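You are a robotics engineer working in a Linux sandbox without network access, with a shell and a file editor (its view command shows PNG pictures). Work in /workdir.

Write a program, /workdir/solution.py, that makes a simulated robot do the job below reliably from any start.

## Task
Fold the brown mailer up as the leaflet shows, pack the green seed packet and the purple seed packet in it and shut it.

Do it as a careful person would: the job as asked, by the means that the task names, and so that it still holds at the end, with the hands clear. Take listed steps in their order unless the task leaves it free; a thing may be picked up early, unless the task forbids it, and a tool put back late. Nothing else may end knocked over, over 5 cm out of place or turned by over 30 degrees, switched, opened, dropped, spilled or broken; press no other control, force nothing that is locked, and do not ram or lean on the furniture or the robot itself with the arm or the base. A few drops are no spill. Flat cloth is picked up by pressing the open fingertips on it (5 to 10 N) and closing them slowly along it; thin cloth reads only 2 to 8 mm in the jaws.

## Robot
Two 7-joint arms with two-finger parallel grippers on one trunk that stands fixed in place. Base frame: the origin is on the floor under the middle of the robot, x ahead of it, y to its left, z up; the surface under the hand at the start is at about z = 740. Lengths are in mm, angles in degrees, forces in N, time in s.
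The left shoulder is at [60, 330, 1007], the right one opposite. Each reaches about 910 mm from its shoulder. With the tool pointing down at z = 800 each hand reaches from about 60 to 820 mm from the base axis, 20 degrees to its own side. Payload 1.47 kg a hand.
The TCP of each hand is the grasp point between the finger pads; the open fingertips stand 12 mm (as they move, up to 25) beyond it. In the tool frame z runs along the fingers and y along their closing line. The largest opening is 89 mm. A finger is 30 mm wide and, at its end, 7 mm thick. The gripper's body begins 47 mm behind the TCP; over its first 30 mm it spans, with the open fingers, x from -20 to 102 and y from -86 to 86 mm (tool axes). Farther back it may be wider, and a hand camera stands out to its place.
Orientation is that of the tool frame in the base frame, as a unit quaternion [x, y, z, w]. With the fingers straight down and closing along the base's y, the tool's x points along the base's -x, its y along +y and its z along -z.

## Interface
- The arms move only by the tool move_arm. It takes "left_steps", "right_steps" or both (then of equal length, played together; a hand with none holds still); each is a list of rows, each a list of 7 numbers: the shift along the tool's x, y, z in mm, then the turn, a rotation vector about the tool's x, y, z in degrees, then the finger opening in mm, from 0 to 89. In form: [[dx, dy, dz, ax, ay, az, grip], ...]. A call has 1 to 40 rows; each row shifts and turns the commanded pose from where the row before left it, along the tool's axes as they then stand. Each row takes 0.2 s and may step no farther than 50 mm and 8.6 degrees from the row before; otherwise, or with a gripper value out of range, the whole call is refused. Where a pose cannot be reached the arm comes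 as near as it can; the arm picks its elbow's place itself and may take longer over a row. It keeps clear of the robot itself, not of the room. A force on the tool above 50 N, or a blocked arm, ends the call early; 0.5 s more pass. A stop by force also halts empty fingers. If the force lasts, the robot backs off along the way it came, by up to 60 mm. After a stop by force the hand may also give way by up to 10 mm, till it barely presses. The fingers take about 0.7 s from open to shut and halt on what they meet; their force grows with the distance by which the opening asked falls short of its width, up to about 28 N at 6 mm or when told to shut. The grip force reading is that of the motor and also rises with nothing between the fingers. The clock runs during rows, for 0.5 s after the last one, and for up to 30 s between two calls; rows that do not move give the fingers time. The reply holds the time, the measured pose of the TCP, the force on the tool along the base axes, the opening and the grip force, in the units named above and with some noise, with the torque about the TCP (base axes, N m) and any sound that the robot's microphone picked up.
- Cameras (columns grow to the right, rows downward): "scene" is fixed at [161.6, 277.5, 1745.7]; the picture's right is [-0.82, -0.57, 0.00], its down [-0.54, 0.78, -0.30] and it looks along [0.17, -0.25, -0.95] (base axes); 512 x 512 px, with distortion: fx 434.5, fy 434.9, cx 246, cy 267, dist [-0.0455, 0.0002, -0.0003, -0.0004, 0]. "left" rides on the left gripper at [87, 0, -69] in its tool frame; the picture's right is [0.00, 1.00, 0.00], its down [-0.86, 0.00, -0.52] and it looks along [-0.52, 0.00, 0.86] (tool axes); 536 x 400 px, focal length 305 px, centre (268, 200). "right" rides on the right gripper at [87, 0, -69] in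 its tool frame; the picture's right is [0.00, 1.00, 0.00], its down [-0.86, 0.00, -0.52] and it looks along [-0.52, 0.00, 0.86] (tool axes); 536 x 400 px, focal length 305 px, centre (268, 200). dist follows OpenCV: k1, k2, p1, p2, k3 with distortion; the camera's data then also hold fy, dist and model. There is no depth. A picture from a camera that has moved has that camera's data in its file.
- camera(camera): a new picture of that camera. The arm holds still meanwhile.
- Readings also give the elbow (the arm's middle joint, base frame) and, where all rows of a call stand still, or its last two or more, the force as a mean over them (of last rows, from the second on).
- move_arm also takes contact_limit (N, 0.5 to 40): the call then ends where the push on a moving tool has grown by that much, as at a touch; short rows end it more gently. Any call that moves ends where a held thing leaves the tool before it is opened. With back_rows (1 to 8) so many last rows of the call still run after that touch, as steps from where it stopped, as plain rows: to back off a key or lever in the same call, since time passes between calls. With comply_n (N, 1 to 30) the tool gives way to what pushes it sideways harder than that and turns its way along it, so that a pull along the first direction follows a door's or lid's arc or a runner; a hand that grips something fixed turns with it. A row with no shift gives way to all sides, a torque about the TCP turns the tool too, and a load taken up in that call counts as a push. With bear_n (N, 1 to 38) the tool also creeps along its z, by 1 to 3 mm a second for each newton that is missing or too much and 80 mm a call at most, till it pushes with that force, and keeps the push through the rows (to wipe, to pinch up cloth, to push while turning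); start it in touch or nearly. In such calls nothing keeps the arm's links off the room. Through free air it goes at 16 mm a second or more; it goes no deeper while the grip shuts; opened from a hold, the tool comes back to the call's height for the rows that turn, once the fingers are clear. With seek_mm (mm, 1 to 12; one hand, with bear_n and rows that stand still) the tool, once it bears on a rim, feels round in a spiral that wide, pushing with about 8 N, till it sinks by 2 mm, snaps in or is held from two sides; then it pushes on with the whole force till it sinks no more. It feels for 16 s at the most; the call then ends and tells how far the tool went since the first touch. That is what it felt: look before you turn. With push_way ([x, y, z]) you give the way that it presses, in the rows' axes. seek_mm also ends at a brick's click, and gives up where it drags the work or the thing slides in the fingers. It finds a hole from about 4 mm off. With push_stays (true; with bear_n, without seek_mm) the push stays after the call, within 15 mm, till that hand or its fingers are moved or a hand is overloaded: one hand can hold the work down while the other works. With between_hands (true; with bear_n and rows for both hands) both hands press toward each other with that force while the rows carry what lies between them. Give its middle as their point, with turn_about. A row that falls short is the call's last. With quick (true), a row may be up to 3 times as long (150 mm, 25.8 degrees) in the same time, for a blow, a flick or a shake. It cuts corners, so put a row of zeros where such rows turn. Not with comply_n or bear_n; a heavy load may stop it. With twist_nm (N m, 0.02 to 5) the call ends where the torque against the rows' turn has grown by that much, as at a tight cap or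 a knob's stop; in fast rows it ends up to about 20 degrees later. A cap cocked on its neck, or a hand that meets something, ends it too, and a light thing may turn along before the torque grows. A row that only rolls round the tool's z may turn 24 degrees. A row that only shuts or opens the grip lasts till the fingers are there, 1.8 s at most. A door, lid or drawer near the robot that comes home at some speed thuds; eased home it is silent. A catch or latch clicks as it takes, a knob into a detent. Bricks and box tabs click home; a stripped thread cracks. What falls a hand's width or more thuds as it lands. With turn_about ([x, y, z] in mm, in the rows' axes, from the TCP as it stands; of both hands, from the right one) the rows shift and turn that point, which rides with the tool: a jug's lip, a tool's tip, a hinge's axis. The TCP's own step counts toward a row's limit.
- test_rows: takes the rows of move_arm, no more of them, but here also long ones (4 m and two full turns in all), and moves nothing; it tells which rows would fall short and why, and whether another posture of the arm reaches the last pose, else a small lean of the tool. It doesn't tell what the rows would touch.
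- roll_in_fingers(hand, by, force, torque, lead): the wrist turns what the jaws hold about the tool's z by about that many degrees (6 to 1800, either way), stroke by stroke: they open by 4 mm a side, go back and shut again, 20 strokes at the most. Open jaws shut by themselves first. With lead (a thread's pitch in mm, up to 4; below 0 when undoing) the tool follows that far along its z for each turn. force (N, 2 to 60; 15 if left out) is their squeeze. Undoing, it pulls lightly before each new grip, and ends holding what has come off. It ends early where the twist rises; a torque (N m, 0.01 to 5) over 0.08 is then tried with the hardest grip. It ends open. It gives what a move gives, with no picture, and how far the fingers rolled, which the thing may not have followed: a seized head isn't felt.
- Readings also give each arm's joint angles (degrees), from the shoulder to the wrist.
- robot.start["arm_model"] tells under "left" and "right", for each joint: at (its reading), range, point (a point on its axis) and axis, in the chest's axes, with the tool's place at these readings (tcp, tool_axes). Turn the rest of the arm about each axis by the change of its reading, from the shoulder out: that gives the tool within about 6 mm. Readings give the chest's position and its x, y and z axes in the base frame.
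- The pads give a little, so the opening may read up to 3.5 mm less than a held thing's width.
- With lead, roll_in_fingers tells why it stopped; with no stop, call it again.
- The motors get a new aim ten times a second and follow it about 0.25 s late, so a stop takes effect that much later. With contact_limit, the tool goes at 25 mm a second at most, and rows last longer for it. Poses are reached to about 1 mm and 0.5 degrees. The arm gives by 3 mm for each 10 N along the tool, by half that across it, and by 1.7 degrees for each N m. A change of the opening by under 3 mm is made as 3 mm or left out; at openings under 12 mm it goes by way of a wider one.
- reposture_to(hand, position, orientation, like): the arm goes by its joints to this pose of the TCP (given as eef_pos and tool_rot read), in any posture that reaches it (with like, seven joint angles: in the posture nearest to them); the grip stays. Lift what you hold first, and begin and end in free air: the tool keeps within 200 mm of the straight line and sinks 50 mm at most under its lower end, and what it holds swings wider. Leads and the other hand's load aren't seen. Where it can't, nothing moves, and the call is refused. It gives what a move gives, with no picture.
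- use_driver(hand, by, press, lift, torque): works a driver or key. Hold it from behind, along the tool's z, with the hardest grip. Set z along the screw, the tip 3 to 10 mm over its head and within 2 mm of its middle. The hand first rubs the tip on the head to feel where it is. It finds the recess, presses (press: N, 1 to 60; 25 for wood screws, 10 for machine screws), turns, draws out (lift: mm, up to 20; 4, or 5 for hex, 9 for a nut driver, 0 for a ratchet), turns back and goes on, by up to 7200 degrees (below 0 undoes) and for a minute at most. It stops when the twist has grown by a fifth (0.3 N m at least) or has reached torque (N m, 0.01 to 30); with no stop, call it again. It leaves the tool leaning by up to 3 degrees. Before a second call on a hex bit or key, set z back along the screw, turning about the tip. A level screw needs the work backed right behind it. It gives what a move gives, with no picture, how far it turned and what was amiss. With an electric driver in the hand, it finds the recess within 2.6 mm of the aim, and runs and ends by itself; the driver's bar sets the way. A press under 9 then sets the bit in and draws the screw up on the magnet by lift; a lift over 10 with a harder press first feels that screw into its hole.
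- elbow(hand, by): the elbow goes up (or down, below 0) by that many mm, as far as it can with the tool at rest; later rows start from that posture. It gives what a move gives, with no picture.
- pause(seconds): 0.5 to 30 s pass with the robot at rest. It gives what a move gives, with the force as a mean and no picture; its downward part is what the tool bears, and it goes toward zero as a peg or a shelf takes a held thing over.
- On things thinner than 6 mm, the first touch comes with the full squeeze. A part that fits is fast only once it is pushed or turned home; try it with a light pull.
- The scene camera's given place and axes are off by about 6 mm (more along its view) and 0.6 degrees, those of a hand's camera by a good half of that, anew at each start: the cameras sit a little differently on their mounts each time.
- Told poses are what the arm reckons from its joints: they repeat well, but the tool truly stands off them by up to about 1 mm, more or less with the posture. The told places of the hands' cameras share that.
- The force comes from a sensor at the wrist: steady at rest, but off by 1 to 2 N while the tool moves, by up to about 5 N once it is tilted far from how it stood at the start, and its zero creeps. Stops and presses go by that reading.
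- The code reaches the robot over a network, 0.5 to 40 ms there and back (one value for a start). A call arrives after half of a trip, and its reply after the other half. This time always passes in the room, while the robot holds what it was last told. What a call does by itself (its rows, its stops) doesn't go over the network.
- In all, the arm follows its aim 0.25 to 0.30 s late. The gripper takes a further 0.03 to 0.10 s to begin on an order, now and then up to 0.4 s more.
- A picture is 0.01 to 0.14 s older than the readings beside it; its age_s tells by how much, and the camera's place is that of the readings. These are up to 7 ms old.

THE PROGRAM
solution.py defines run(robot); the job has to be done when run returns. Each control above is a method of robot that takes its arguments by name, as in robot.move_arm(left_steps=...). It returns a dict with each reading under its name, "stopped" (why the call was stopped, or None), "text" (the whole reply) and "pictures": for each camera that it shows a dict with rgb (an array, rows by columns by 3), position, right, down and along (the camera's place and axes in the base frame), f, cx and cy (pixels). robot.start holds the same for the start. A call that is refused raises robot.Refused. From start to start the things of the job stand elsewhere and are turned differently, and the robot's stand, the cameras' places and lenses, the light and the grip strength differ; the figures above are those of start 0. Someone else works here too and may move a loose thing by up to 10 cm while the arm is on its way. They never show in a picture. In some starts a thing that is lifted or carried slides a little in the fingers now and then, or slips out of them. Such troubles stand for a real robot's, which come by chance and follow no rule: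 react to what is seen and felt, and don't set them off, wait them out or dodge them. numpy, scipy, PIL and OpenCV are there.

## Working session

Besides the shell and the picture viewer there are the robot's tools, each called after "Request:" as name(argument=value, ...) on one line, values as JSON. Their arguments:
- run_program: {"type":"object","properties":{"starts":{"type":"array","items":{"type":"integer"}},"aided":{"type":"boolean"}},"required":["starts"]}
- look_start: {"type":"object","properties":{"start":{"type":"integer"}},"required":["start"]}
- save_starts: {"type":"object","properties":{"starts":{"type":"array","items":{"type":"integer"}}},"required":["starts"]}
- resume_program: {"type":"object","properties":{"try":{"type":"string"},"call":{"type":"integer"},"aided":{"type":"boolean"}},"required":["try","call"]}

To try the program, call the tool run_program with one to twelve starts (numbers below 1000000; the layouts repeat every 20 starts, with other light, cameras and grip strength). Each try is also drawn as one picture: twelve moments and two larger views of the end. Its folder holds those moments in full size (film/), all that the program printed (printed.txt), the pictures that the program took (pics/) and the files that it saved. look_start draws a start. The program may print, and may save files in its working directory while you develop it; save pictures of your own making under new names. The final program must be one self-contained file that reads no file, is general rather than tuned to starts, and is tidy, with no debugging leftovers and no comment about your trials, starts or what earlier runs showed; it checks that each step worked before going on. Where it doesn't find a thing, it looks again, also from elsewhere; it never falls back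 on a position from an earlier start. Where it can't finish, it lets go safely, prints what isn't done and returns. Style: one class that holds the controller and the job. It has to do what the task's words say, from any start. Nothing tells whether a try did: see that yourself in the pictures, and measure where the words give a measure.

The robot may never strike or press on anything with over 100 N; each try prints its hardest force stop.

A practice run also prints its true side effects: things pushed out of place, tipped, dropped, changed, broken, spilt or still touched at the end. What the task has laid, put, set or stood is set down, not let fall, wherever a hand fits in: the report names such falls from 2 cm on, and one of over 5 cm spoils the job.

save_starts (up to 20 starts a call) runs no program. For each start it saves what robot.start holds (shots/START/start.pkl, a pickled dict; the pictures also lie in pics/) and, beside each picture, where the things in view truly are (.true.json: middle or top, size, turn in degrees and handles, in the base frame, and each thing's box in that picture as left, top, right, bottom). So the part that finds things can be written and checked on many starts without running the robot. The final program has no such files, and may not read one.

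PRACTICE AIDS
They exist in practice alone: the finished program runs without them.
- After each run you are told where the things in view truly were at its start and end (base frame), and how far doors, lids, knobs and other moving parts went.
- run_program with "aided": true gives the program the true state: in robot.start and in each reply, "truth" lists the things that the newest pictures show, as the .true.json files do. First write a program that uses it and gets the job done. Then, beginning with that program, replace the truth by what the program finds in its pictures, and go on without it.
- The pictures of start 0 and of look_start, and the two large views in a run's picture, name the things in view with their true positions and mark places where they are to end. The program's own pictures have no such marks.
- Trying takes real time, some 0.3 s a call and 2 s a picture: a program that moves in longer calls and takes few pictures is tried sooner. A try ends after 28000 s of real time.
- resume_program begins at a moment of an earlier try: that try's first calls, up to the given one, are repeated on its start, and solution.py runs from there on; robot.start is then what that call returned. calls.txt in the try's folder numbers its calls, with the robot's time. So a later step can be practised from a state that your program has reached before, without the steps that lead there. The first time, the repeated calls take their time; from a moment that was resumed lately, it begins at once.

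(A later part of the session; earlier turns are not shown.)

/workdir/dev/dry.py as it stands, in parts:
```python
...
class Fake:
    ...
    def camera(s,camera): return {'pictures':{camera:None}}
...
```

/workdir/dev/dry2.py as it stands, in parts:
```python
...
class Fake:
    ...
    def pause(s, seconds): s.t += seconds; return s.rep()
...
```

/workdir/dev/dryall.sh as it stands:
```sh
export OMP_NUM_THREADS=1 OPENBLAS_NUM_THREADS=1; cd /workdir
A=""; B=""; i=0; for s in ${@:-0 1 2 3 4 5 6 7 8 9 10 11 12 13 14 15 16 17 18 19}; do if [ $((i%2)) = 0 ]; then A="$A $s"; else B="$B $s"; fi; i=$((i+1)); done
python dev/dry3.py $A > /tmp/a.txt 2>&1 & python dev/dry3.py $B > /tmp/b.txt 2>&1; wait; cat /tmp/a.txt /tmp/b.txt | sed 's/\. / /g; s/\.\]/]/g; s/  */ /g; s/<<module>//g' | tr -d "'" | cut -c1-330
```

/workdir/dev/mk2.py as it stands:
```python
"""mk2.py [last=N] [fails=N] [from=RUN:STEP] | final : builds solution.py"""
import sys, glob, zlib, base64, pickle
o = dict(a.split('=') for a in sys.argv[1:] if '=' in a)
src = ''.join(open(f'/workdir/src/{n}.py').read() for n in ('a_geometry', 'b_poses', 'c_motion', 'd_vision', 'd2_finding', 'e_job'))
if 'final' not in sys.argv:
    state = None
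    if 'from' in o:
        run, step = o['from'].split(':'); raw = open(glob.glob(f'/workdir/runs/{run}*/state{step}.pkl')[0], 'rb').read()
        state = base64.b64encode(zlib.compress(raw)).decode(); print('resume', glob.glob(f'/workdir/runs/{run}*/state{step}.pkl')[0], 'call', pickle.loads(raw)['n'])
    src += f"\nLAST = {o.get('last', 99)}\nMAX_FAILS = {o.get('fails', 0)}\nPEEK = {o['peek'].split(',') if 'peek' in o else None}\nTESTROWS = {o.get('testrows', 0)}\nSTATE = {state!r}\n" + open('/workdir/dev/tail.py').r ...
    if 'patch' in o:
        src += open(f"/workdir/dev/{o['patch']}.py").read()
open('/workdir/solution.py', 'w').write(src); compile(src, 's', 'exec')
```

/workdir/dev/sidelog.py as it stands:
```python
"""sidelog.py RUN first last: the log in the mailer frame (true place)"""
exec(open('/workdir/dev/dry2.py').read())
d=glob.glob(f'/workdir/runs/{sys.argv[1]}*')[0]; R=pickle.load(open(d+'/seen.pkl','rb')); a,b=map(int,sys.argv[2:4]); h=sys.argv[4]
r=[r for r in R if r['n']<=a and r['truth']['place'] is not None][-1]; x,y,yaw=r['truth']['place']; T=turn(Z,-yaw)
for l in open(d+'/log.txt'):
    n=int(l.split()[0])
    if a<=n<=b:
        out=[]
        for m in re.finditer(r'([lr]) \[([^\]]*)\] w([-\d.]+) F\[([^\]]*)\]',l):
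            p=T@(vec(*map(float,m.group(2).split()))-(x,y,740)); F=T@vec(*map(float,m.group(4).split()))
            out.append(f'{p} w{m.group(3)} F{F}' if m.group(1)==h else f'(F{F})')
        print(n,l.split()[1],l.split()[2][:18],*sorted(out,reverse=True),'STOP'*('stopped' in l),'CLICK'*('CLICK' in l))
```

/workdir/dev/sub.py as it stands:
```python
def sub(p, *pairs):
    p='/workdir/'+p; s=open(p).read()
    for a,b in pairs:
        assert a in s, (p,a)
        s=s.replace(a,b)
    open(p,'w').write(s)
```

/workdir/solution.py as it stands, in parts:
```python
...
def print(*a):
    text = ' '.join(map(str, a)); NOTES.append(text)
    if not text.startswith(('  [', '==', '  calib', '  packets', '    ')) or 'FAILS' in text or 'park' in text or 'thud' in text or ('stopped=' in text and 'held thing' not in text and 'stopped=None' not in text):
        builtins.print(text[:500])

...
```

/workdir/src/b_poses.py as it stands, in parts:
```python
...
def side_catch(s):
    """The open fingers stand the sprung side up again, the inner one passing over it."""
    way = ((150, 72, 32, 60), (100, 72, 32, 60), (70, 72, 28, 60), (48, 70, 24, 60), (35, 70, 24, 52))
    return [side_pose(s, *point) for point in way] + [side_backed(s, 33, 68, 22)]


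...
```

```bash
cd /workdir; python dev/sidelog.py 065_start102 374 392 r; echo; python dev/sidelog.py 065_start111 440 458 l; echo; python dev/sidelog.py 065_start113 331 351 r; echo; python dev/sidelog.py 065_start104 374 396 r | head -30
```

```text
375 595s roll_side_in<fold_ [ -16.5 -179.8   79.5] w79.6 F[-0.1 -0.8  1.7] (F[-0.8  0.4  9.5])  
376 600s ease<roll_side_in< [-14.8 -68.   79.4] w50.0 F[ 0.2 -2.1  2.1] (F[-0.8  1.6  8.7])  
377 602s drive_home<roll_si [-15.1 -71.8  82. ] w40.9 F[-0.3 -2.   2.3] (F[-0.2  1.3  8.7])  
378 603s drive_home<roll_si [-14.9 -76.1  82.3] w31.7 F[-0.1 -1.5  3. ] (F[-0.3  1.7  8. ])  
379 603s drive_home<roll_si [-14.9 -74.4  81.1] w31.7 F[ 0.2 -1.2  3.1] (F[-0.4  0.   9.1])  
380 604s drive_home<roll_si [-15.  -72.6  79.5] w32.0 F[ 0.2 -0.9  4. ] (F[-0.1  0.7  8. ])  
381 605s drive_home<roll_si [-15.  -71.8  77.7] w32.0 F[-0.2 -0.7  4. ] (F[0.1 0.7 7.5])  
382 606s drive_home<roll_si [-15.  -70.9  75.9] w31.7 F[-0.3 -1.   6.8] (F[0.5 1.3 6.7])  
383 617s drive_home<roll_si [-15.  -70.9  76.1] w31.1 F[-0.5 -0.8  6.2] (F[ 1.  -0.   5.1])  
384 618s ease<roll_side_in< [-14.4 -67.4  74.6] w36.4 F[-0.1 -0.7  3.9] (F[1.1 0.2 4.7])  
385 619s ease<roll_side_in< [-14.7 -64.5  72.6] w41.2 F[ 0.5 -0.7  3.1] (F[0.9 0.6 4.8])  
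386 621s ease<roll_side_in< [-14.7 -62.   68. ] w43.6 F[ 0.2 -1.3  5.5] (F[1.  0.2 4.7])  
387 622s ease<roll_side_in< [-14.8 -60.9  62.4] w43.2 F[ 0.7 -1.7  6.6] (F[1.2 0.4 4.2])  
388 622s ease<roll_side_in< [-14.9 -62.6  55. ] w41.6 F[ 0.6 -1.6  7.3] (F[0.8 1.2 4.3])  
389 623s ease<roll_side_in< [-14.9 -63.   54.5] w40.3 F[-0.6  0.5 14.8] (F[1.4 0.5 3.9])  
390 626s set_grip<roll_side [-15.2 -62.9  55.3] w55.6 F[ 0.5 -0.   0.9] (F[0.6 0.5 4.9])  
391 628s back_off<back_off [-14.3 -61.  130.1] w55.6 F[ 0.4 -0.6 -0.2] (F[0.8 0.2 4.3])  
392 630s set_grip<back_off< [-14.7 -61.1 130.2] w55.6 F[ 0.3 -0.6  0. ] (F[-0.1  0.1 -0.1])  

440 720s travel<roll_side_i [-18.1 189.8 134.8] w79.9 F[-0.1 -0.3  0. ] (F[-0.5  0.8  9.9])  
441 721s roll_side_in<fold_ [-19.  178.6  79.2] w79.9 F[-0.3  0.1  0.7] (F[-0.7  0.5  9.5])  
442 726s ease<roll_side_in< [-17.6  66.6  79.5] w50.4 F[0.  1.9 1.6] (F[-2.4 -2.4 13.4])  
443 728s drive_home<roll_si [-16.8  71.5  82. ] w40.3 F[-0.4  1.7  1.8] (F[-0.9 -1.9 11. ])  
444 728s drive_home<roll_si [-16.9  75.2  82.9] w31.3 F[0.1 1.1 2.7] (F[-0.6 -1.4  9.5])  
445 729s drive_home<roll_si [-17.   72.5  81.6] w31.3 F[0.6 1.  3.1] (F[-0.4 -1.8  9.9])  
446 730s drive_home<roll_si [-17.1  71.3  80. ] w31.7 F[0.5 0.4 3.8] (F[-0.6 -1.5  9.7])  
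447 731s drive_home<roll_si [-16.8  69.9  77.9] w31.7 F[-0.3  0.4  3.6] (F[-0.  -1.9  9.4])  
448 732s drive_home<roll_si [-17.   69.3  76.4] w32.4 F[-0.9 -0.3  6.1] (F[-0.3 -1.   9.6])  
449 742s drive_home<roll_si [-17.1  69.5  76.3] w32.4 F[ 0.3 -0.1  5.2] (F[-0.3 -1.3  9.3])  
450 743s ease<roll_side_in< [-17.3  66.2  75.1] w36.4 F[-0.1  0.5  3. ] (F[-0.5 -1.9  9.5])  
451 744s ease<roll_side_in< [-17.1  63.   72.6] w40.7 F[-0.1  0.5  3.2] (F[-0.2 -1.2  9. ])  
452 745s ease<roll_side_in< [-17.   61.   69.8] w42.5 F[-0.3  2.4  6.4] (F[-0.2 -1.5  8.9])  
453 746s ease<roll_side_in< [-16.7  59.4  62.9] w43.2 F[-1.2  0.8  6.3] (F[-0.1 -1.6  9.3])  
454 747s ease<roll_side_in< [-16.5  61.3  55.6] w41.0 F[-0.4  1.   6.4] (F[ 0.  -2.2  9.1])  
455 748s ease<roll_side_in< [-16.8  62.3  55.3] w39.2 F[-1.5  0.5 14.7] (F[ 0.6 -2.   8.6])  
456 751s set_grip<roll_side [-17.1  62.1  56. ] w54.7 F[-0.4 -0.3  0.6] (F[-0.4 -1.7  9.3])  
457 753s back_off<back_off [-17.2  59.8 130.4] w54.4 F[-0.4 -0.   0.1] (F[-0.7 -1.4  9.7])  
458 755s set_grip<back_off< [-17.2  59.8 130.4] w54.4 F[-0.3 -0.2  0.1] (F[-0.3 -0.1  0.1])  

331 553s travel<roll_side_i [ -14.8 -188.6  134.9] w80.0 F[-0.  -0.5 -0.4] (F[-1.9  1.8 10.7])  
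332 555s roll_side_in<fold_ [ -14.9 -177.8   80.1] w80.4 F[ 0.4 -0.9  0.9] (F[-1.8  1.5 10.5])  
333 560s ease<roll_side_in< [-15.1 -67.2  78.3] w50.0 F[ 0.  -4.8  1.2] (F[-1.7  1.6 10.1])  
334 560s drive_home<roll_si [-14.8 -70.3  81.1] w41.6 F[ 0.3 -3.3  1.1] (F[-1.   2.2 10.1])  
335 562s drive_home<roll_si [-15.2 -74.8  83.9] w32.3 F[ 0.2 -2.3  1.5] (F[-0.2  1.7  0.1]) STOP 
336 563s after_stop [-15.2 -75.   83.9] w32.3 F[ 0.3 -2.2  1.9] (F[-2.7  3.4 10.5])  
337 563s drive_home [-14.7 -74.1  82.1] w32.3 F[-0.2 -2.   2.7] (F[-2.7  3.3 10.3])  
338 565s drive_home<roll_si [-14.9 -72.2  80.9] w30.9 F[-0.1 -2.6  4.1] (F[-2.6  3.5 10.3])  
339 566s drive_home<roll_si [-14.6 -70.6  79.8] w30.9 F[-0.2 -3.2  4.2] (F[-2.5  3.3 10.5])  
340 566s drive_home<roll_si [-14.7 -69.9  77.8] w31.3 F[-1.1 -2.8  5.5] (F[-2.4  3.3 10.2])  
341 567s drive_home<roll_si [-14.4 -69.5  76.6] w31.9 F[-0.9 -3.5  8.1] (F[-2.4  3.3  9.9])  
342 578s drive_home<roll_si [-14.3 -69.4  76.1] w31.9 F[-0.7 -3.   6.9] (F[-1.   2.2  9.5])  
343 578s ease<roll_side_in< [-14.5 -66.1  74.3] w36.8 F[-0.3 -3.1  4.4] (F[-1.1  2.6  8.8])  
344 580s ease<roll_side_in< [-14.6 -62.3  72.3] w42.0 F[ 0.9 -3.5  3.7] (F[-1.1  2.5  9.2])  
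345 581s ease<roll_side_in< [-14.3 -60.3  68.3] w44.3 F[-0.7 -5.1  7.6] (F[-0.9  2.1  8.5])  
346 582s ease<roll_side_in< [-14.5 -59.   62.7] w44.7 F[-0.8 -4.   8.5] (F[-0.8  2.5  8.8])  
347 583s ease<roll_side_in< [-14.2 -60.8  55.7] w43.3 F[-0.9 -5.2  9.8] (F[-0.9  2.2  8.6])  
348 584s ease<roll_side_in< [-14.1 -62.1  55. ] w40.3 F[-3.4 -5.  17.8] (F[-0.4  2.5  8.1])  
349 586s set_grip<roll_side [-14.4 -62.1  55.7] w55.6 F[-0.2 -0.2  1.2] (F[-1.3  2.2  8.9])  
350 588s back_off<back_off [-14.8 -59.9 130.3] w55.6 F[-0.2 -0.7 -0.2] (F[-1.5  2.2 10. ])  
351 590s set_grip<back_off< [-14.9 -59.6 130.1] w55.6 F[-0.2 -0.8  0. ] (F[-0.5  0.5 -0.1])  

374 625s bear<pinch [-49.6 -46.1  51.3] w2.9 F[-0.7 -1.1  5.8] (F[ 0.5 -0.3  0.6])  
375 626s bear<pinch [-49.7 -46.   51.2] w2.9 F[-0.4 -2.8  7.3] (F[0.6 0.1 0.6])  
377 629s travel<look<take_u [-49.6 -45.7  51.2] w2.9 F[-0.8  0.6  5.4] (F[0.3 0.1 0.4])  
378 630s snap<snap<glance<g [-49.7 -45.6  51.2] w2.9 F[-0.2  0.6  6.3] (F[0.1 0.1 0.6])  
381 633s travel<look<fold_s [-49.8 -45.5  51.2] w2.9 F[-0.2  0.7  6.1] (F[0.  0.1 0.1])  
382 634s snap<snap<glance<g [-49.8 -45.5  51.2] w2.9 F[ 0.4 -1.7  8.8] (F[0.3 0.3 0.2])  
385 639s travel<stand_side_ [-49.7 -45.3  51.2] w2.9 F[ 0.3 -1.9  7.9] (F[ 0.6 -0.5  0.7])  
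386 641s stand_side_up<fold [-49.1 -54.4  55.9] w2.9 F[-0.7  0.8  3.4] (F[0.8 0.1 0.5])  
387 642s stand_side_up<fold [-48.8 -54.8  55.9] w3.2 F[-0.3  0.2  3.1] (F[0.3 0.5 0.5])  
388 643s stand_side_up<fold [-49.4 -46.1  51.3] w2.9 F[ 0.5 -2.7  8.4] (F[ 0.8  0.7 -0.4])  
389 644s bear<stand_side_up [-49.4 -46.   51.3] w2.9 F[ 0.4 -2.8 10.3] (F[ 0.5  0.4 -0.1])  
390 645s bear<stand_side_up [-49.4 -46.   51.3] w2.9 F[ 0.5 -2.2 10.1] (F[0.5 0.4 0. ])  
391 646s bear<stand_side_up [-49.4 -46.   51.3] w2.9 F[ 0.8 -3.  11.7] (F[ 0.5  0.4 -0.1])  
392 648s stand_side_up<fold [-49.4 -45.8  51.3] w2.9 F[ 0.7 -2.1 11.1] (F[0.7 0.4 0.3])  
393 655s ease<stand_side_up [-49.7 -45.5  51. ] w2.9 F[ 0.3 -2.2 11.6] (F[-0.1  0.2  3.4])  
394 658s stand_side_up<fold [-50.1 -44.9  51.1] w2.9 F[-0.6  1.5  8.3] (F[ 0.5 -0.5  0.5])  
396 662s travel<look<stand_ [-50.1 -44.8  51.1] w2.9 F[ 0.7 -3.5 11.8] (F[-0.2  0.4  0.3])  
```

```bash
cd /workdir; python - <<'E'
exec(open('/workdir/dev/sub.py').read())
sub('src/b_poses.py',("((150, 72, 32, 60), (100, 72, 32, 60), (70, 72, 28, 60), (48, 70, 24, 60), (35, 70, 24, 52))","((145, 71, 20, 60), (100, 72, 22, 60), (70, 72, 24, 60), (48, 70, 24, 60), (35, 70, 24, 52))"))
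E
time bash dev/dryall.sh
```

```text
--- 0 [304 152 -1] IK right 1 3 [ 37.8 58.2 0 22.7 15.9 111.8 142.1] [call, move, travel, travel]
 [325 145 0]lr front:r [385 190 -10]r back:r ears:l [400 190 0]r ears:r [400 205 -10]l side:r [400 205 -40]l side:l pack:r pack:r [430 100 10]l lid:r wing:l lid:r {gap: (3, call<lift_edge<lift_edge)} t=768 cpu=38
--- 2 [457 101 26] [460 130 10]lr front:r back:l ears:r ears:l [460 160 -10]r side:r [535 -5 30]l side:l [550 -5 50]r pack:r pack:r [550 40 10]r lid:l wing:r lid:l {gap: (3, call<lift_edge<lift_edge), obst: (-34, call<set_grip<pick)} t=755 cpu=32
--- 4 [373 126 12] IK right 1 9 [ 57.7 23.7 0 126.2 -31.5 6.2 -141.6] [call, move, stand_side_up, fold_side]
 front:r back:l [400 145 10]l ears:r [400 145 0]l ears:l [400 145 -10]r side:r [415 175 -40]l side:l pack:r pack:r [430 100 10]l lid:r wing:l lid:r {gap: (3, call<lift_edge<lift_edge)} t=747 cpu=32
--- 6 [354 115 -20] [355 100 -20]lr front:r [355 100 0]l back:l [370 100 0]l ears:r [400 100 0]l ears:l [475 100 -20]r side:r [535 -5 30]l side:l [550 70 10]r pack:r pack:r [505 25 0]l lid:l wing:r lid:l {gap: (3, call<lift_edge<lift_edge)} t=797 cpu=32
--- 8 [431 212 7] IK right 1 3 [ 36.1 58.1 0 22.7 15.5 112.5 140.5] [call, move, travel, travel]
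 front:r [415 205 10]l back:l ears:r ears:l [415 205 -10]r side:r [415 205 -40]l side:l pack:r pack:r [430 100 10]l lid:r wing:l lid:r {gap: (3, call<lift_edge<lift_edge)} t=734 cpu=32
--- 10 [436 16 -13] front:r [400 25 0]l back:l ears:r [415 25 0]l ears:l [475 85 -20]r side:r [535 -5 30]l side:l [550 70 10]r pack:r pack:r [550 55 10]l lid:l wing:r lid:l {gap: (3, call<lift_edge<lift_edge)} t=753 cpu=32
--- 12 [486 199 -30] [460 220 10]lr front:r [460 205 0]l back:l ears:r ears:l [430 220 -10]r side:r [475 220 -40]l side:l pack:r pack:r [430 100 10]l lid:r wing:l lid:r {gap: (3, call<lift_edge<lift_edge), obst: (-25, call<stand_side_up<fold_side)} t=768 cpu=33
--- 14 [407 93 -28] [400 100 -10]lr front:r [400 100 0]l back:l ears:r ears:l [475 100 -20]r side:r [535 -5 30]l side:l [550 70 10]r pack:r pack:r lid:l wing:r lid:l {gap: (3, call<lift_edge<lift_edge), obst: (-35, call<pick<pack)} t=764 cpu=27
--- 16 [494 169 -3] [475 175 10]lr front:r [460 175 0]l back:l ears:r ears:l [460 175 -10]r side:r [475 220 -40]l side:l pack:r pack:r [430 100 10]l lid:r wing:l lid:r {gap: (3, call<lift_edge<lift_edge), obst: (-25, call<stand_side_up<fold_side)} t=757 cpu=35
--- 18 [428 153 -24] [430 160 0]lr front:r back:l ears:r ears:l [430 160 -10]r side:r [535 -5 30]l side:l [550 10 50]r pack:r pack:r [550 40 10]r lid:l wing:r lid:l {gap: (3, call<lift_edge<lift_edge)} t=762 cpu=29
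--- 1 [348 59 -11] IK right 1 3 [ 22.8 58 0 22.7 14.7 113.3 137.1] [call, move, travel, travel]
 front:r [355 55 0]l back:l [355 70 0]l ears:r [385 55 -10]l ears:l PARK[ 435 -174 238]->[ 395.6 -258.8 12 ] [520 100 -20]l side:r [550 -20 30]l side:l [550 70 10]r pack:r pack:r [505 25 0]l lid:r wing:l lid:r {gap: (3, call<lift_edge<lift_edge)} t=798 cpu=41
--- 3 [352 25 36] [355 25 20]lr front:l [355 25 10]r back:r [415 25 0]r ears:l ears:r [475 85 -20]l side:r [550 -20 30]l side:l [550 70 10]r pack:r pack:r [505 25 0]l lid:r wing:l lid:r {gap: (3, call<lift_edge<lift_edge), obst: (-35, call<pick<pack)} t=782 cpu=34
--- 5 [425 211 32] [430 235 20]lr front:r [400 235 0]l back:l ears:r ears:l [400 235 -10]r side:r [430 235 -40]l side:l pack:r pack:r [430 100 10]l lid:r wing:l lid:r {gap: (3, call<lift_edge<lift_edge)} t=765 cpu=32
--- 7 [341 143 2] IK right 1 3 [ 37.8 58.2 0 22.7 15.9 111.8 142.1] [call, move, travel, travel]
 front:r [385 190 -10]r back:r ears:l [400 220 0]r ears:r [400 220 -10]l side:r [400 220 -40]l side:l pack:r pack:r [430 100 10]l lid:r wing:l lid:r {gap: (3, call<lift_edge<lift_edge)} t=740 cpu=34
--- 9 [308 130 12] IK right 1 9 [ 57.7 23.7 0 126.2 -31.6 6.2 -141.6] [call, move, stand_side_up, fold_side]
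 [325 130 10]lr front:r [340 130 0]r back:l [370 85 -10]l ears:r [400 100 0]l ears:l [400 145 -10]r side:r [415 175 -40]l side:l pack:r pack:r [430 100 10]l lid:r wing:l lid:r {gap: (3, call<lift_edge<lift_edge), obst: (-84, call<pick<pack)} t=793 cpu=32
--- 11 [420 81 -29] [415 85 -10]lr front:r [400 85 0]l back:l ears:r [400 100 0]l ears:l [475 100 -20]r side:r [535 -5 30]l side:l [550 70 10]r pack:r pack:r lid:l wing:r lid:l {gap: (3, call<lift_edge<lift_edge)} t=777 cpu=33
--- 13 [366 72 10] [370 70 0]lr front:r back:l [385 70 0]l ears:r [415 55 0]l ears:l [475 85 -20]r side:r [550 -20 30]l side:l [550 70 10]r pack:r pack:r [505 25 0]l lid:r wing:l lid:r {gap: (3, call<lift_edge<lift_edge), obst: (-13, call<set_grip<pick)} t=796 cpu=28
--- 15 [470 44 61] [385 40 20]lr front:l [415 40 10]r back:l [430 70 0]l ears:r [445 55 0]l ears:l [475 85 -20]r side:r [535 -5 30]l side:l [550 70 10]r pack:r pack:r [550 55 10]l lid:l wing:r lid:l {gap: (3, call<lift_edge<lift_edge)} t=806 cpu=26
--- 17 [439 147 60] IK right 1 3 [ 31.6 57.9 0 22.8 14.4 113.8 135.7] [call, move, travel, travel]
 [460 175 10]lr front:r PARK[397 -29 76]->[ 373.5 -220.6 -105 ] [445 160 10]l back:l ears:r [445 145 10]l ears:l [445 160 -10]r side:r [475 220 -40]l side:l pack:r pack:r [430 100 10]l lid:r wing:l lid:r {gap: (3, call<lift_edge<lift_edge), obst: (-28, call<set_grip<set_down)} t=792 cpu=35
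--- 19 [499 180 42] [475 205 20]lr front:r [460 205 0]l back:l ears:r ears:l [445 190 -10]r side:r [460 190 -40]l side:l pack:r pack:r [430 100 10]l lid:r wing:l lid:r {gap: (3, call<lift_edge<lift_edge)} t=755 cpu=34
real	5m28.935s
user	9m57.336s
sys	0m41.651s
```

```bash
cd /workdir; python dev/mk2.py final; wc -l solution.py
```

```text
1991 solution.py
```

Request:
run_program(starts=[116,118])

```text
start 116: the program ran to its end; ended at 1721 s after 1139 calls; force stops 0; side effects: seed box lid is still touched; picture: runs/071_start116/film.png
truly, at the start (base frame, mm): brown mailer middle [494.0, 169.0, 741.0], turned -93.0 degrees; seed packet middle [372.0, -124.0, 749.0], turned -171.0 degrees; brown mailer inside top [498.0, 169.0, 743.0], turned -93.0 degrees; seed packet middle [583.0, -93.0, 749.0], turned 162.0 degrees; brown mailer left front ear middle [420.0, 269.0, 741.0], turned to -0.0 degrees (shut 90.0, open 0.0); brown mailer right inner wall middle [485.0, -7.0, 741.0], turned to -0.0 degrees (shut 90.0, open 0.0); brown mailer front wall middle [415.0, 173.0, 741.0], turned to 0.0 degrees (shut 90.0, open 0.0); brown mailer right wall top middle [486.0, 26.0, 741.0], turned to -0.0 degrees (shut 90.0, open 0.0); brown mailer left outer wall middle [499.0, 278.0, 741.0], turned to -0.0 degrees (shut 90.0, open 0.0); drive brush middle [536.0, -223.0, 769.0], turned -90.0 degrees; brown mailer right front ear middle [411.0, 77.0, 741.0], turned to -0.0 degrees (shut 90.0, open 0.0); brown mailer left wall top middle [501.0, 312.0, 741.0], turned to -0.0 degrees (shut 90.0, open 0.0); brown mailer right outer wall middle [488.0, 60.0, 741.0], turned to -0.0 degrees (shut 90.0, open 0.0); brown mailer left inner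 wall middle [502.0, 345.0, 741.0], turned to -0.0 degrees (shut 90.0, open 0.0); divider middle [495.0, 461.0, 789.0], turned 0.0 degrees; brown mailer left back ear middle [576.0, 261.0, 741.0], turned to 0.0 degrees (shut 90.0, open 0.0)
truly, at the end (base frame, mm): brown mailer middle [536.0, 103.0, 746.0], turned -74.0 degrees; seed packet middle [538.0, 104.0, 756.0], turned -74.0 degrees; brown mailer inside top [540.0, 104.0, 747.0], turned -74.0 degrees; seed packet middle [539.0, 104.0, 774.0], turned -74.0 degrees; brown mailer tuck flap middle [635.0, 130.0, 899.0], turned to 66.6 degrees (shut 90.0, open 0.0); brown mailer lid middle [618.0, 126.0, 839.0], turned to -32.7 degrees (shut 90.0, open 0.0); brown mailer left lid wing middle [584.0, 184.0, 853.0], turned to 95.3 degrees (shut 90.0, open 0.0); brown mailer right lid wing middle [619.0, 58.0, 853.0], turned to 94.6 degrees (shut 90.0, open 0.0); brown mailer back wall middle [586.0, 117.0, 772.0], turned to 89.2 degrees (shut 90.0, open 0.0); brown mailer left wall top middle [522.0, 177.0, 807.0], turned to 91.8 degrees (shut 90.0, open 0.0); brown mailer right wall top middle [562.0, 32.0, 807.0], turned to 92.7 degrees (shut 90.0, open 0.0); brown mailer left inner wall middle [520.0, 172.0, 777.0], turned to 87.5 degrees (shut 90.0, open 0.0); brown mailer left outer wall middle [518.0, 179.0, 777.0], turned to 89.5 degrees (shut 90.0, open 0.0); brown mailer right inner wall middle [558.0, 35.0, 777.0], turned to 86.6 degrees (shut 90.0, open 0.0); brown mailer front wall middle [492.0, 90.0, 781.0], turned to 89.9 degrees (shut 90.0, open 0.0); brown mailer right front ear middle [532.0, 24.0, 778.0], turned to 89.4 degrees (shut 90.0, open 0.0)
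truly, parts that move: brown mailer left front ear turns from 90 (shut) to 0 (open) degrees: -0 at the start, -27.9 to 163.2 on the way, 89.4 at the end; brown mailer right inner wall turns from 90 (shut) to 0 (open) degrees: -0 at the start, -0 to 110 on the way, 86.6 at the end; brown mailer front wall turns from 90 (shut) to 0 (open) degrees: 0 at the start, 0 to 146.9 on the way, 89.9 at the end; brown mailer right wall top turns from 90 (shut) to 0 (open) degrees: -0 at the start, -0.7 to 99.7 on the way, 92.7 at the end; brown mailer left outer wall turns from 90 (shut) to 0 (open) degrees: -0 at the start, -0 to 90.5 on the way, 89.5 at the end; brown mailer right front ear turns from 90 (shut) to 0 (open) degrees: -0 at the start, -27.9 to 161.3 on the way, 89.4 at the end; brown mailer left wall top turns from 90 (shut) to 0 (open) degrees: -0 at the start, -0 to 99.9 on the way, 91.8 at the end; brown mailer right outer wall turns from 90 (shut) to 0 (open) degrees: -0 at the start, -0.4 to 90.5 on the way, 89.5 at the end
fold the first side: the right side jams
fold the first side: the right hand finds no free way
fold the second side: the left side jams
shut the lid: the left hand met something in its way
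shut the lid: a pose is out of reach
backing off: a pose is out of reach
shut the lid: the left hand finds no free way
backing off: a pose is out of reach
shut the lid: the left hand finds no free way
backing off: a pose is out of reach
shut the lid: the left hand finds no free way
backing off: a pose is out of reach
Not done: shut the lid

start 118: the program ran to its end; ended at 1253 s after 766 calls; force stops 0; side effects: none; picture: runs/071_start118/film.png
truly, at the start (base frame, mm): brown mailer middle [428.0, 153.0, 741.0], turned -114.0 degrees; seed packet middle [389.0, -178.0, 749.0], turned -167.0 degrees; brown mailer inside top [432.0, 151.0, 743.0], turned -114.0 degrees; seed packet middle [552.0, -143.0, 749.0], turned 121.0 degrees; brown mailer left outer wall middle [472.0, 252.0, 741.0], turned to -0.0 degrees (shut 90.0, open 0.0); brown mailer left back ear middle [538.0, 210.0, 741.0], turned to 0.0 degrees (shut 90.0, open 0.0); brown mailer left wall top middle [485.0, 283.0, 741.0], turned to -0.0 degrees (shut 90.0, open 0.0); brown mailer left inner wall middle [498.0, 314.0, 741.0], turned to -0.0 degrees (shut 90.0, open 0.0); brown mailer left front ear middle [395.0, 272.0, 741.0], turned to -0.0 degrees (shut 90.0, open 0.0); brown mailer back wall middle [501.0, 121.0, 741.0], turned to -0.0 degrees (shut 90.0, open 0.0); divider middle [495.0, 411.0, 789.0], turned 0.0 degrees; brown mailer left lid wing middle [608.0, 171.0, 741.0], turned to 0.0 degrees (shut 90.0, open 0.0); brown mailer front wall middle [356.0, 184.0, 741.0], turned to 0.0 degrees (shut 90.0, open 0.0); brown mailer lid middle [572.0, 90.0, 741.0], turned to -0.0 degrees (shut 90.0, open 0.0); short slat middle [495.0, 445.0, 770.0],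 turned 0.0 degrees; brown mailer right back ear middle [461.0, 33.0, 741.0], turned to 0.0 degrees (shut 90.0, open 0.0)
truly, at the end (base frame, mm): brown mailer middle [552.0, 43.0, 741.0], turned -78.0 degrees; bearing keeper middle [357.0, -456.0, 758.0], turned 0.0 degrees; bearing keeper middle [409.0, -456.0, 758.0], turned 0.0 degrees; splash guard middle [416.0, -590.0, 790.0], turned -90.0 degrees; corner post middle [415.0, 626.0, 801.0], turned -180.0 degrees; fittings board middle [385.0, -568.0, 752.0], turned -90.0 degrees; short brush middle [520.0, -341.0, 769.0], turned -90.0 degrees; short slat middle [495.0, 547.0, 770.0], turned 0.0 degrees; brusher frame middle [557.0, -493.0, 791.0], turned -90.0 degrees; drive brush middle [536.0, -273.0, 769.0], turned -90.0 degrees; roller rest middle [520.0, -306.0, 747.0], turned -90.0 degrees; post holder middle [387.0, 707.0, 749.0], turned -90.0 degrees
truly, parts that move: brown mailer left outer wall turns from 90 (shut) to 0 (open) degrees: -0 at the start, -0 to 90.5 on the way, 89.6 at the end; brown mailer left back ear turns from 90 (shut) to 0 (open) degrees: 0 at the start, -19.4 to 155.1 on the way, 89.4 at the end; brown mailer left wall top turns from 90 (shut) to 0 (open) degrees: -0 at the start, -0 to 100 on the way, 92.8 at the end; brown mailer left inner wall turns from 90 (shut) to 0 (open) degrees: -0 at the start, -0.1 to 110 on the way, 86.5 at the end; brown mailer left front ear turns from 90 (shut) to 0 (open) degrees: -0 at the start, -39.8 to 160.2 on the way, 89.4 at the end; brown mailer back wall turns from 90 (shut) to 0 (open) degrees: -0 at the start, -0 to 144.8 on the way, 91.1 at the end; brown mailer left lid wing turns from 90 (shut) to 0 (open) degrees: 0 at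 the start, 0 to 167.5 on the way, 95.9 at the end; brown mailer front wall turns from 90 (shut) to 0 (open) degrees: 0 at the start, 0 to 149.7 on the way, 89.3 at the end
fold the second side: the left side jams
The mailer is packed and shut.
```

View /workdir/runs/071_start116/film.png

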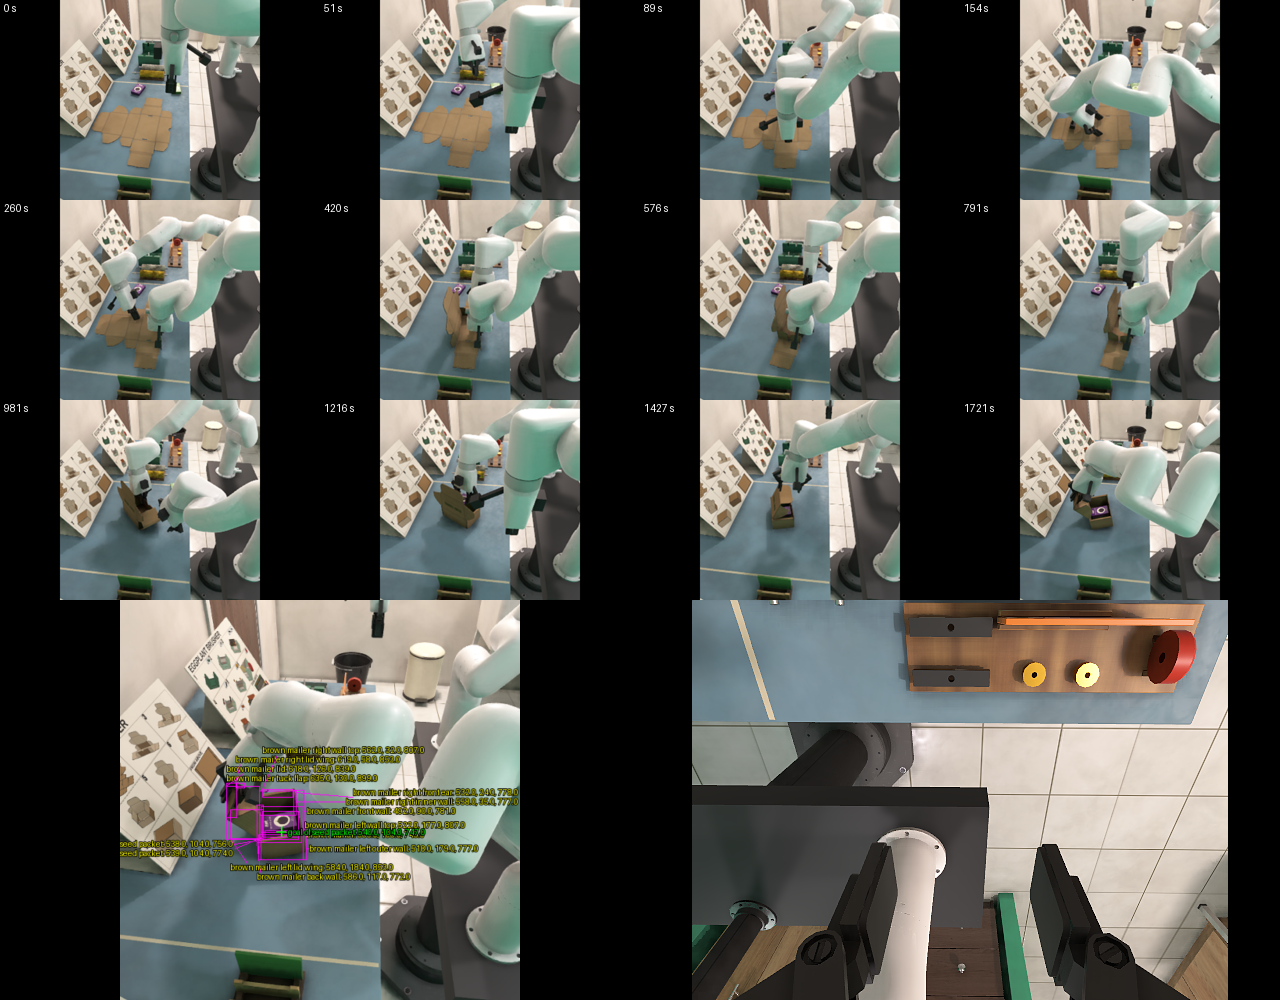

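```bash
cd /workdir; cat runs/071_start116/printed.txt | head -20; grep -n "pause" runs/071_start116/calls.txt | grep -v "0.5" | head -30; sed -n 1,3p runs/071_start116/calls.txt
```

```text
fold the first side: the right side jams
fold the first side: the right hand finds no free way
fold the second side: the left side jams
shut the lid: the left hand met something in its way
shut the lid: a pose is out of reach
backing off: a pose is out of reach
shut the lid: the left hand finds no free way
backing off: a pose is out of reach
shut the lid: the left hand finds no free way
backing off: a pose is out of reach
shut the lid: the left hand finds no free way
backing off: a pose is out of reach
Not done: shut the lid
6:6 11.9 s pause
9:9 14.9 s pause
13:13 18.8 s pause
16:16 21.9 s pause
22:22 31.0 s pause
26:26 37.0 s pause
32:32 46.4 s pause
37:37 54.0 s pause
42:42 61.7 s pause
75:75 101.4 s pause
79:79 107.4 s pause
104:104 140.3 s pause
108:108 146.2 s pause
120:120 159.4 s pause
139:139 196.4 s pause
144:144 206.2 s pause
157:157 222.8 s pause
161:161 227.4 s pause
176:176 246.7 s pause
180:180 250.7 s pause
206:206 287.5 s pause
223:223 306.9 s pause
233:233 335.5 s pause
237:237 344.1 s pause
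260:260 370.0 s pause
266:266 388.0 s pause
272:272 406.6 s pause
276:276 416.1 s pause
292:292 436.7 s pause
298:298 454.7 s pause
1 3.3 s reposture_to
2 6.4 s reposture_to
3 6.5 s test_rows
```

```bash
cd /workdir; awk '$2>545 && $2<660 {printf "%s:%s:%s ", $1,$2,substr($4,1,5)}' runs/071_start116/calls.txt; echo; echo; awk '$2>1480 {printf "%s:%s:%s ", $1,$2,substr($4,1,5)}' runs/071_start116/calls.txt; grep -c . runs/071_start116/calls.txt; awk 'NF>4' runs/071_start116/calls.txt | head
```

```text
347:546.3:move_ 348:547.0:move_ 349:547.8:move_ 350:550.4:move_ 351:556.8:move_ 352:559.6:move_ 353:559.7:test_ 354:564.4:move_ 355:565.5:pause 356:565.5:camer 357:565.9:test_ 358:574.2:move_ 359:575.8:repos 360:577.2:move_ 361:582.4:move_ 362:583.7:move_ 363:585.0:move_ 364:585.8:move_ 365:586.6:move_ 366:587.3:move_ 367:588.1:move_ 368:598.6:pause 369:599.9:move_ 370:601.1:move_ 371:601.9:move_ 372:602.9:move_ 373:603.8:move_ 374:604.6:move_ 375:605.3:move_ 376:607.7:move_ 377:609.9:move_ 378:611.8:move_ 379:614.0:move_ 380:614.1:test_ 381:620.7:move_ 382:620.8:test_ 383:623.5:move_ 384:624.6:pause 385:624.6:camer 386:627.5:test_ 387:630.2:move_ 388:631.3:pause 389:631.3:camer 390:634.4:move_ 391:635.7:move_ 392:637.2:move_ 393:638.0:move_ 394:638.7:move_ 395:639.5:move_ 396:640.2:move_ 397:640.4:test_ 398:645.1:move_ 399:646.1:pause 400:646.2:camer 401:648.3:move_ 402:650.4:move_ 403:650.5:test_ 404:655.1:move_ 405:655.2:test_ 406:657.9:move_ 407:659.0:pause 408:659.0:camer 

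891:1482.7:move_ 892:1485.1:move_ 893:1487.7:move_ 894:1489.4:move_ 895:1493.4:move_ 896:1494.9:move_ 897:1496.5:move_ 898:1497.5:move_ 899:1499.2:move_ 900:1499.3:test_ 901:1503.9:move_ 902:1504.9:test_ 903:1506.1:test_ 904:1506.2:test_ 905:1508.7:test_ 906:1509.8:test_ 907:1509.9:test_ 908:1513.0:test_ 909:1513.5:test_ 910:1514.3:test_ 911:1516.9:test_ 912:1517.4:test_ 913:1517.8:test_ 914:1518.0:test_ 915:1518.2:test_ 916:1519.2:test_ 917:1519.3:test_ 918:1519.6:test_ 919:1520.2:test_ 920:1520.4:test_ 921:1522.2:test_ 922:1522.5:test_ 923:1523.0:test_ 924:1524.5:test_ 925:1524.7:test_ 926:1526.5:test_ 927:1526.7:test_ 928:1527.2:test_ 929:1527.9:test_ 930:1528.7:test_ 931:1530.7:test_ 932:1532.2:test_ 933:1534.6:test_ 934:1534.8:test_ 935:1535.0:test_ 936:1535.3:test_ 937:1535.9:test_ 938:1536.3:test_ 939:1537.2:test_ 940:1537.4:test_ 941:1537.7:test_ 942:1538.0:test_ 943:1538.3:test_ 944:1538.5:test_ 945:1538.7:test_ 946:1538.9:test_ 947:1545.4:test_ 948:1545.9:test_ 949:1546.4:test_ 950:1546.7:test_ 951:1546.8:test_ 952:1548.3:test_ 953:1549.8:test_ 954:1550.4:test_ 955:1550.6:test_ 956:1550.9:test_ 957:1552.9:test_ 958:1553.0:test_ 959:1555.2:test_ 960:1555.5:test_ 961:1555.9:test_ 962:1556.5:test_ 963:1557.2:test_ 964:1557.8:test_ 965:1559.3:test_ 966:1559.8:test_ 967:1560.2:test_ 968:1561.7:test_ 969:1564.6:test_ 970:1565.3:test_ 971:1572.3:move_ 972:1573.5:test_ 973:1574.8:test_ 974:1574.9:test_ 975:1577.6:test_ 976:1578.9:test_ 977:1579.0:test_ 978:1582.2:test_ 979:1582.4:test_ 980:1583.0:test_ 981:1584.2:test_ 982:1584.8:test_ 983:1586.7:test_ 984:1587.3:test_ 985:1587.6:test_ 986:1587.8:test_ 987:1588.0:test_ 988:1588.2:test_ 989:1588.7:test_ 990:1589.5:test_ 991:1589.7:test_ 992:1590.1:test_ 993:1590.5:test_ 994:1592.4:test_ 995:1592.6:test_ 996:1592.8:test_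 997:1593.3:test_ 998:1594.5:test_ 999:1595.0:test_ 1000:1597.1:test_ 1001:1597.5:test_ 1002:1598.0:test_ 1003:1598.3:test_ 1004:1598.5:test_ 1005:1599.0:test_ 1006:1599.7:test_ 1007:1599.8:test_ 1008:1600.6:test_ 1009:1600.8:test_ 1010:1600.9:test_ 1011:1602.5:test_ 1012:1603.1:test_ 1013:1603.3:test_ 1014:1604.7:test_ 1015:1604.9:test_ 1016:1607.5:test_ 1017:1607.7:test_ 1018:1608.0:test_ 1019:1608.9:test_ 1020:1609.8:test_ 1021:1610.0:test_ 1022:1610.3:test_ 1023:1610.5:test_ 1024:1610.8:test_ 1025:1611.0:test_ 1026:1611.2:test_ 1027:1613.0:test_ 1028:1617.8:test_ 1029:1617.9:test_ 1030:1618.2:test_ 1031:1618.7:test_ 1032:1619.2:test_ 1033:1619.6:test_ 1034:1620.1:test_ 1035:1621.0:test_ 1036:1621.3:test_ 1037:1623.6:test_ 1038:1624.0:test_ 1039:1624.2:test_ 1040:1624.5:test_ 1041:1625.2:test_ 1042:1625.7:test_ 1043:1626.3:test_ 1044:1628.4:test_ 1045:1628.7:test_ 1046:1630.4:test_ 1047:1631.2:test_ 1048:1633.2:test_ 1049:1633.6:test_ 1050:1634.1:test_ 1051:1634.3:test_ 1052:1635.1:test_ 1053:1635.5:test_ 1054:1635.9:test_ 1055:1636.4:test_ 1056:1638.4:test_ 1057:1641.1:test_ 1058:1641.5:test_ 1059:1642.0:test_ 1060:1648.7:move_ 1061:1650.0:test_ 1062:1651.4:test_ 1063:1651.5:test_ 1064:1654.4:test_ 1065:1655.7:test_ 1066:1655.8:test_ 1067:1659.2:test_ 1068:1659.5:test_ 1069:1660.0:test_ 1070:1661.0:test_ 1071:1663.9:test_ 1072:1664.4:test_ 1073:1664.8:test_ 1074:1665.0:test_ 1075:1665.2:test_ 1076:1665.3:test_ 1077:1665.8:test_ 1078:1666.7:test_ 1079:1667.6:test_ 1080:1667.8:test_ 1081:1669.8:test_ 1082:1670.0:test_ 1083:1672.6:test_ 1084:1672.8:test_ 1085:1674.9:test_ 1086:1675.1:test_ 1087:1675.5:test_ 1088:1675.8:test_ 1089:1676.3:test_ 1090:1676.7:test_ 1091:1677.6:test_ 1092:1679.9:test_ 1093:1680.9:test_ 1094:1681.5:test_ 1095:1682.1:test_ 1096:1684.1:test_ 1097:1684.5:test_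 1098:1684.8:test_ 1099:1685.4:test_ 1100:1685.8:test_ 1101:1686.7:test_ 1102:1686.9:test_ 1103:1687.3:test_ 1104:1687.4:test_ 1105:1687.7:test_ 1106:1687.9:test_ 1107:1688.0:test_ 1108:1688.2:test_ 1109:1694.6:test_ 1110:1694.8:test_ 1111:1694.9:test_ 1112:1695.4:test_ 1113:1696.0:test_ 1114:1696.2:test_ 1115:1696.4:test_ 1116:1697.6:test_ 1117:1697.9:test_ 1118:1699.4:test_ 1119:1700.0:test_ 1120:1700.1:test_ 1121:1700.4:test_ 1122:1700.7:test_ 1123:1701.4:test_ 1124:1702.1:test_ 1125:1702.4:test_ 1126:1704.4:test_ 1127:1704.7:test_ 1128:1705.1:test_ 1129:1706.3:test_ 1130:1706.9:test_ 1131:1708.5:test_ 1132:1708.9:test_ 1133:1709.2:test_ 1134:1709.4:test_ 1135:1710.8:test_ 1136:1711.2:test_ 1137:1711.5:test_ 1138:1713.2:test_ 1139:1721.0:move_ 1139
```

```bash
cd /workdir; cat > dev/x6.py <<'E'
def run(robot):
    r = robot.pause(seconds=0.5)
    for h in ('left', 'right'):
        print(h, *(r[f'{h}_{k}'] for k in ('eef_pos', 'width', 'finger_force', 'wrist_force', 'wrist_torque')))
    seen = {}
    for c in ('left', 'right', 'scene'):
        t = robot.camera(camera=c)['truth']
        for x in (t['things'] if isinstance(t, dict) else t):
            if 'mailer' in x['name']: seen[x['name'][13:]] = x.get('now', (x.get('centre'), x.get('yaw'), x.get('tilt')))
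    print(seen)
E
cp dev/x6.py solution.py
```

```text
(no output)
```

Request:
resume_program(try="071_start116", call=375, aided=true)

```text
start 116: the program ran to its end; ended at 606 s after 4 calls; force stops 0; side effects: seed box front is still touched; seed box right side is still touched; seed box right inner is still touched; picture: runs/072_start116/film.png
truly, at the start (base frame, mm): brown mailer middle [494.0, 169.0, 741.0], turned -93.0 degrees; seed packet middle [372.0, -124.0, 749.0], turned -171.0 degrees; brown mailer inside top [498.0, 169.0, 743.0], turned -93.0 degrees; seed packet middle [583.0, -93.0, 749.0], turned 162.0 degrees; brown mailer left front ear middle [420.0, 269.0, 741.0], turned to -0.0 degrees (shut 90.0, open 0.0); brown mailer right inner wall middle [485.0, -7.0, 741.0], turned to -0.0 degrees (shut 90.0, open 0.0); brown mailer front wall middle [415.0, 173.0, 741.0], turned to 0.0 degrees (shut 90.0, open 0.0); brown mailer right wall top middle [486.0, 26.0, 741.0], turned to -0.0 degrees (shut 90.0, open 0.0); brown mailer left outer wall middle [499.0, 278.0, 741.0], turned to -0.0 degrees (shut 90.0, open 0.0); drive brush middle [536.0, -223.0, 769.0], turned -90.0 degrees; brown mailer right front ear middle [411.0, 77.0, 741.0], turned to -0.0 degrees (shut 90.0, open 0.0); brown mailer left wall top middle [501.0, 312.0, 741.0], turned to -0.0 degrees (shut 90.0, open 0.0); brown mailer right outer wall middle [488.0, 60.0, 741.0], turned to -0.0 degrees (shut 90.0, open 0.0); brown mailer left inner wall middle [502.0, 345.0, 741.0], turned to -0.0 degrees (shut 90.0, open 0.0); divider middle [495.0, 461.0, 789.0], turned 0.0 degrees; brown mailer left back ear middle [576.0, 261.0, 741.0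], turned to 0.0 degrees (shut 90.0, open 0.0)
truly, at the end (base frame, mm): brown mailer middle [462.0, 173.0, 741.0], turned -100.0 degrees; seed packet middle [372.0, -124.0, 749.0], turned -171.0 degrees; seed packet middle [583.0, -93.0, 749.0], turned 162.0 degrees; brown mailer right wall top middle [450.0, 100.0, 802.0], turned to 99.5 degrees (shut 90.0, open 0.0); brown mailer right inner wall middle [452.0, 114.0, 773.0], turned to 59.2 degrees (shut 90.0, open 0.0); brown mailer right front ear middle [422.0, 104.0, 771.0], turned to 90.1 degrees (shut 90.0, open 0.0); brown mailer right outer wall middle [449.0, 96.0, 772.0], turned to 90.3 degrees (shut 90.0, open 0.0); brown mailer left front ear middle [447.0, 250.0, 771.0], turned to 94.5 degrees (shut 90.0, open 0.0); brown mailer front wall middle [414.0, 182.0, 772.0], turned to 89.4 degrees (shut 90.0, open 0.0); brown mailer right back ear middle [479.0, 95.0, 772.0], turned to 89.9 degrees (shut 90.0, open 0.0); brown mailer left back ear middle [504.0, 242.0, 772.0], turned to 91.6 degrees (shut 90.0, open 0.0); brown mailer right lid wing middle [500.0, 77.0, 849.0], turned to 1.3 degrees (shut 90.0, open 0.0); brown mailer left outer wall middle [481.0, 281.0, 742.0], turned to 0.8 degrees (shut 90.0, open 0.0); brown mailer back wall middle [513.0, 165.0, 772.0], turned to 86.8 degrees (shut 90.0, open 0.0); brown mailer lid middle [516.0, 164.0, 850.0], turned to 1.2 degrees (shut 90.0, open 0.0); brown mailer left wall top middle [486.0, 314.0, 742.0], turned to 0.1 degrees (shut 90.0, open 0.0)
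truly, parts that move: brown mailer left front ear turns from 90 (shut) to 0 (open) degrees: -0 at the start, -27.9 to 163.2 on the way, 94.5 at the end; brown mailer right inner wall turns from 90 (shut) to 0 (open) degrees: -0 at the start, -0 to 59.4 on the way, 59.2 at the end; brown mailer front wall turns from 90 (shut) to 0 (open) degrees: 0 at the start, 0 to 146.9 on the way, 89.4 at the end; brown mailer right wall top turns from 90 (shut) to 0 (open) degrees: -0 at the start, -0.7 to 99.7 on the way, 99.5 at the end; brown mailer left outer wall turns from 90 (shut) to 0 (open) degrees: -0 at the start, -0 to 10.2 on the way, 0.8 at the end; brown mailer right front ear turns from 90 (shut) to 0 (open) degrees: -0 at the start, -27.9 to 161.3 on the way, 90.1 at the end; brown mailer left wall top turns from 90 (shut) to 0 (open) degrees: -0 at the start, -0 to 0.2 on the way, 0.1 at the end; brown mailer right outer wall turns from 90 (shut) to 0 (open) degrees: -0 at the start, -0.4 to 90.5 on the way, 90.3 at the end
left [421.3, 228.0, 789.7] 3.0 18.0 [0.8, -1.9, 6.4] [-0.47, 0.0, -0.03]
right [436.3, 114.0, 794.9] 37.4 14.2 [0.8, 5.6, 11.3] [0.47, 0.25, -0.08]
{'': ([462.0, 173.0, 741.0], -100.0, 0), 'inside': (None, -100.0, None), 'right wall top': 99.5, 'right inner wall': 59.2, 'right front ear': 90.2, 'right outer wall': 90.3, 'left front ear': 94.5, 'front wall': 89.4, 'right back ear': 89.9, 'left back ear': 91.6, 'right lid wing': 1.3, 'left outer wall': 0.8, 'back wall': 86.8, 'lid': 1.2, 'left wall top': 0.1}
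```

```bash
cd /workdir; ls runs/072_start116/pics; python - <<'E'
import cv2,glob,numpy as np
fs=sorted(glob.glob('/workdir/runs/072_start116/pics/*right.png'))[-1:]+sorted(glob.glob('/workdir/runs/072_start116/pics/*left.png'))[-1:]
ims=[cv2.resize(cv2.imread(f),None,fx=1.6,fy=1.6,interpolation=cv2.INTER_CUBIC) for f in fs]
cv2.imwrite('/tmp/m.png',np.hstack(ims))
E
```

```text
423_left.json
423_left.png
424_right.json
424_right.png
425_scene.json
425_scene.png
```

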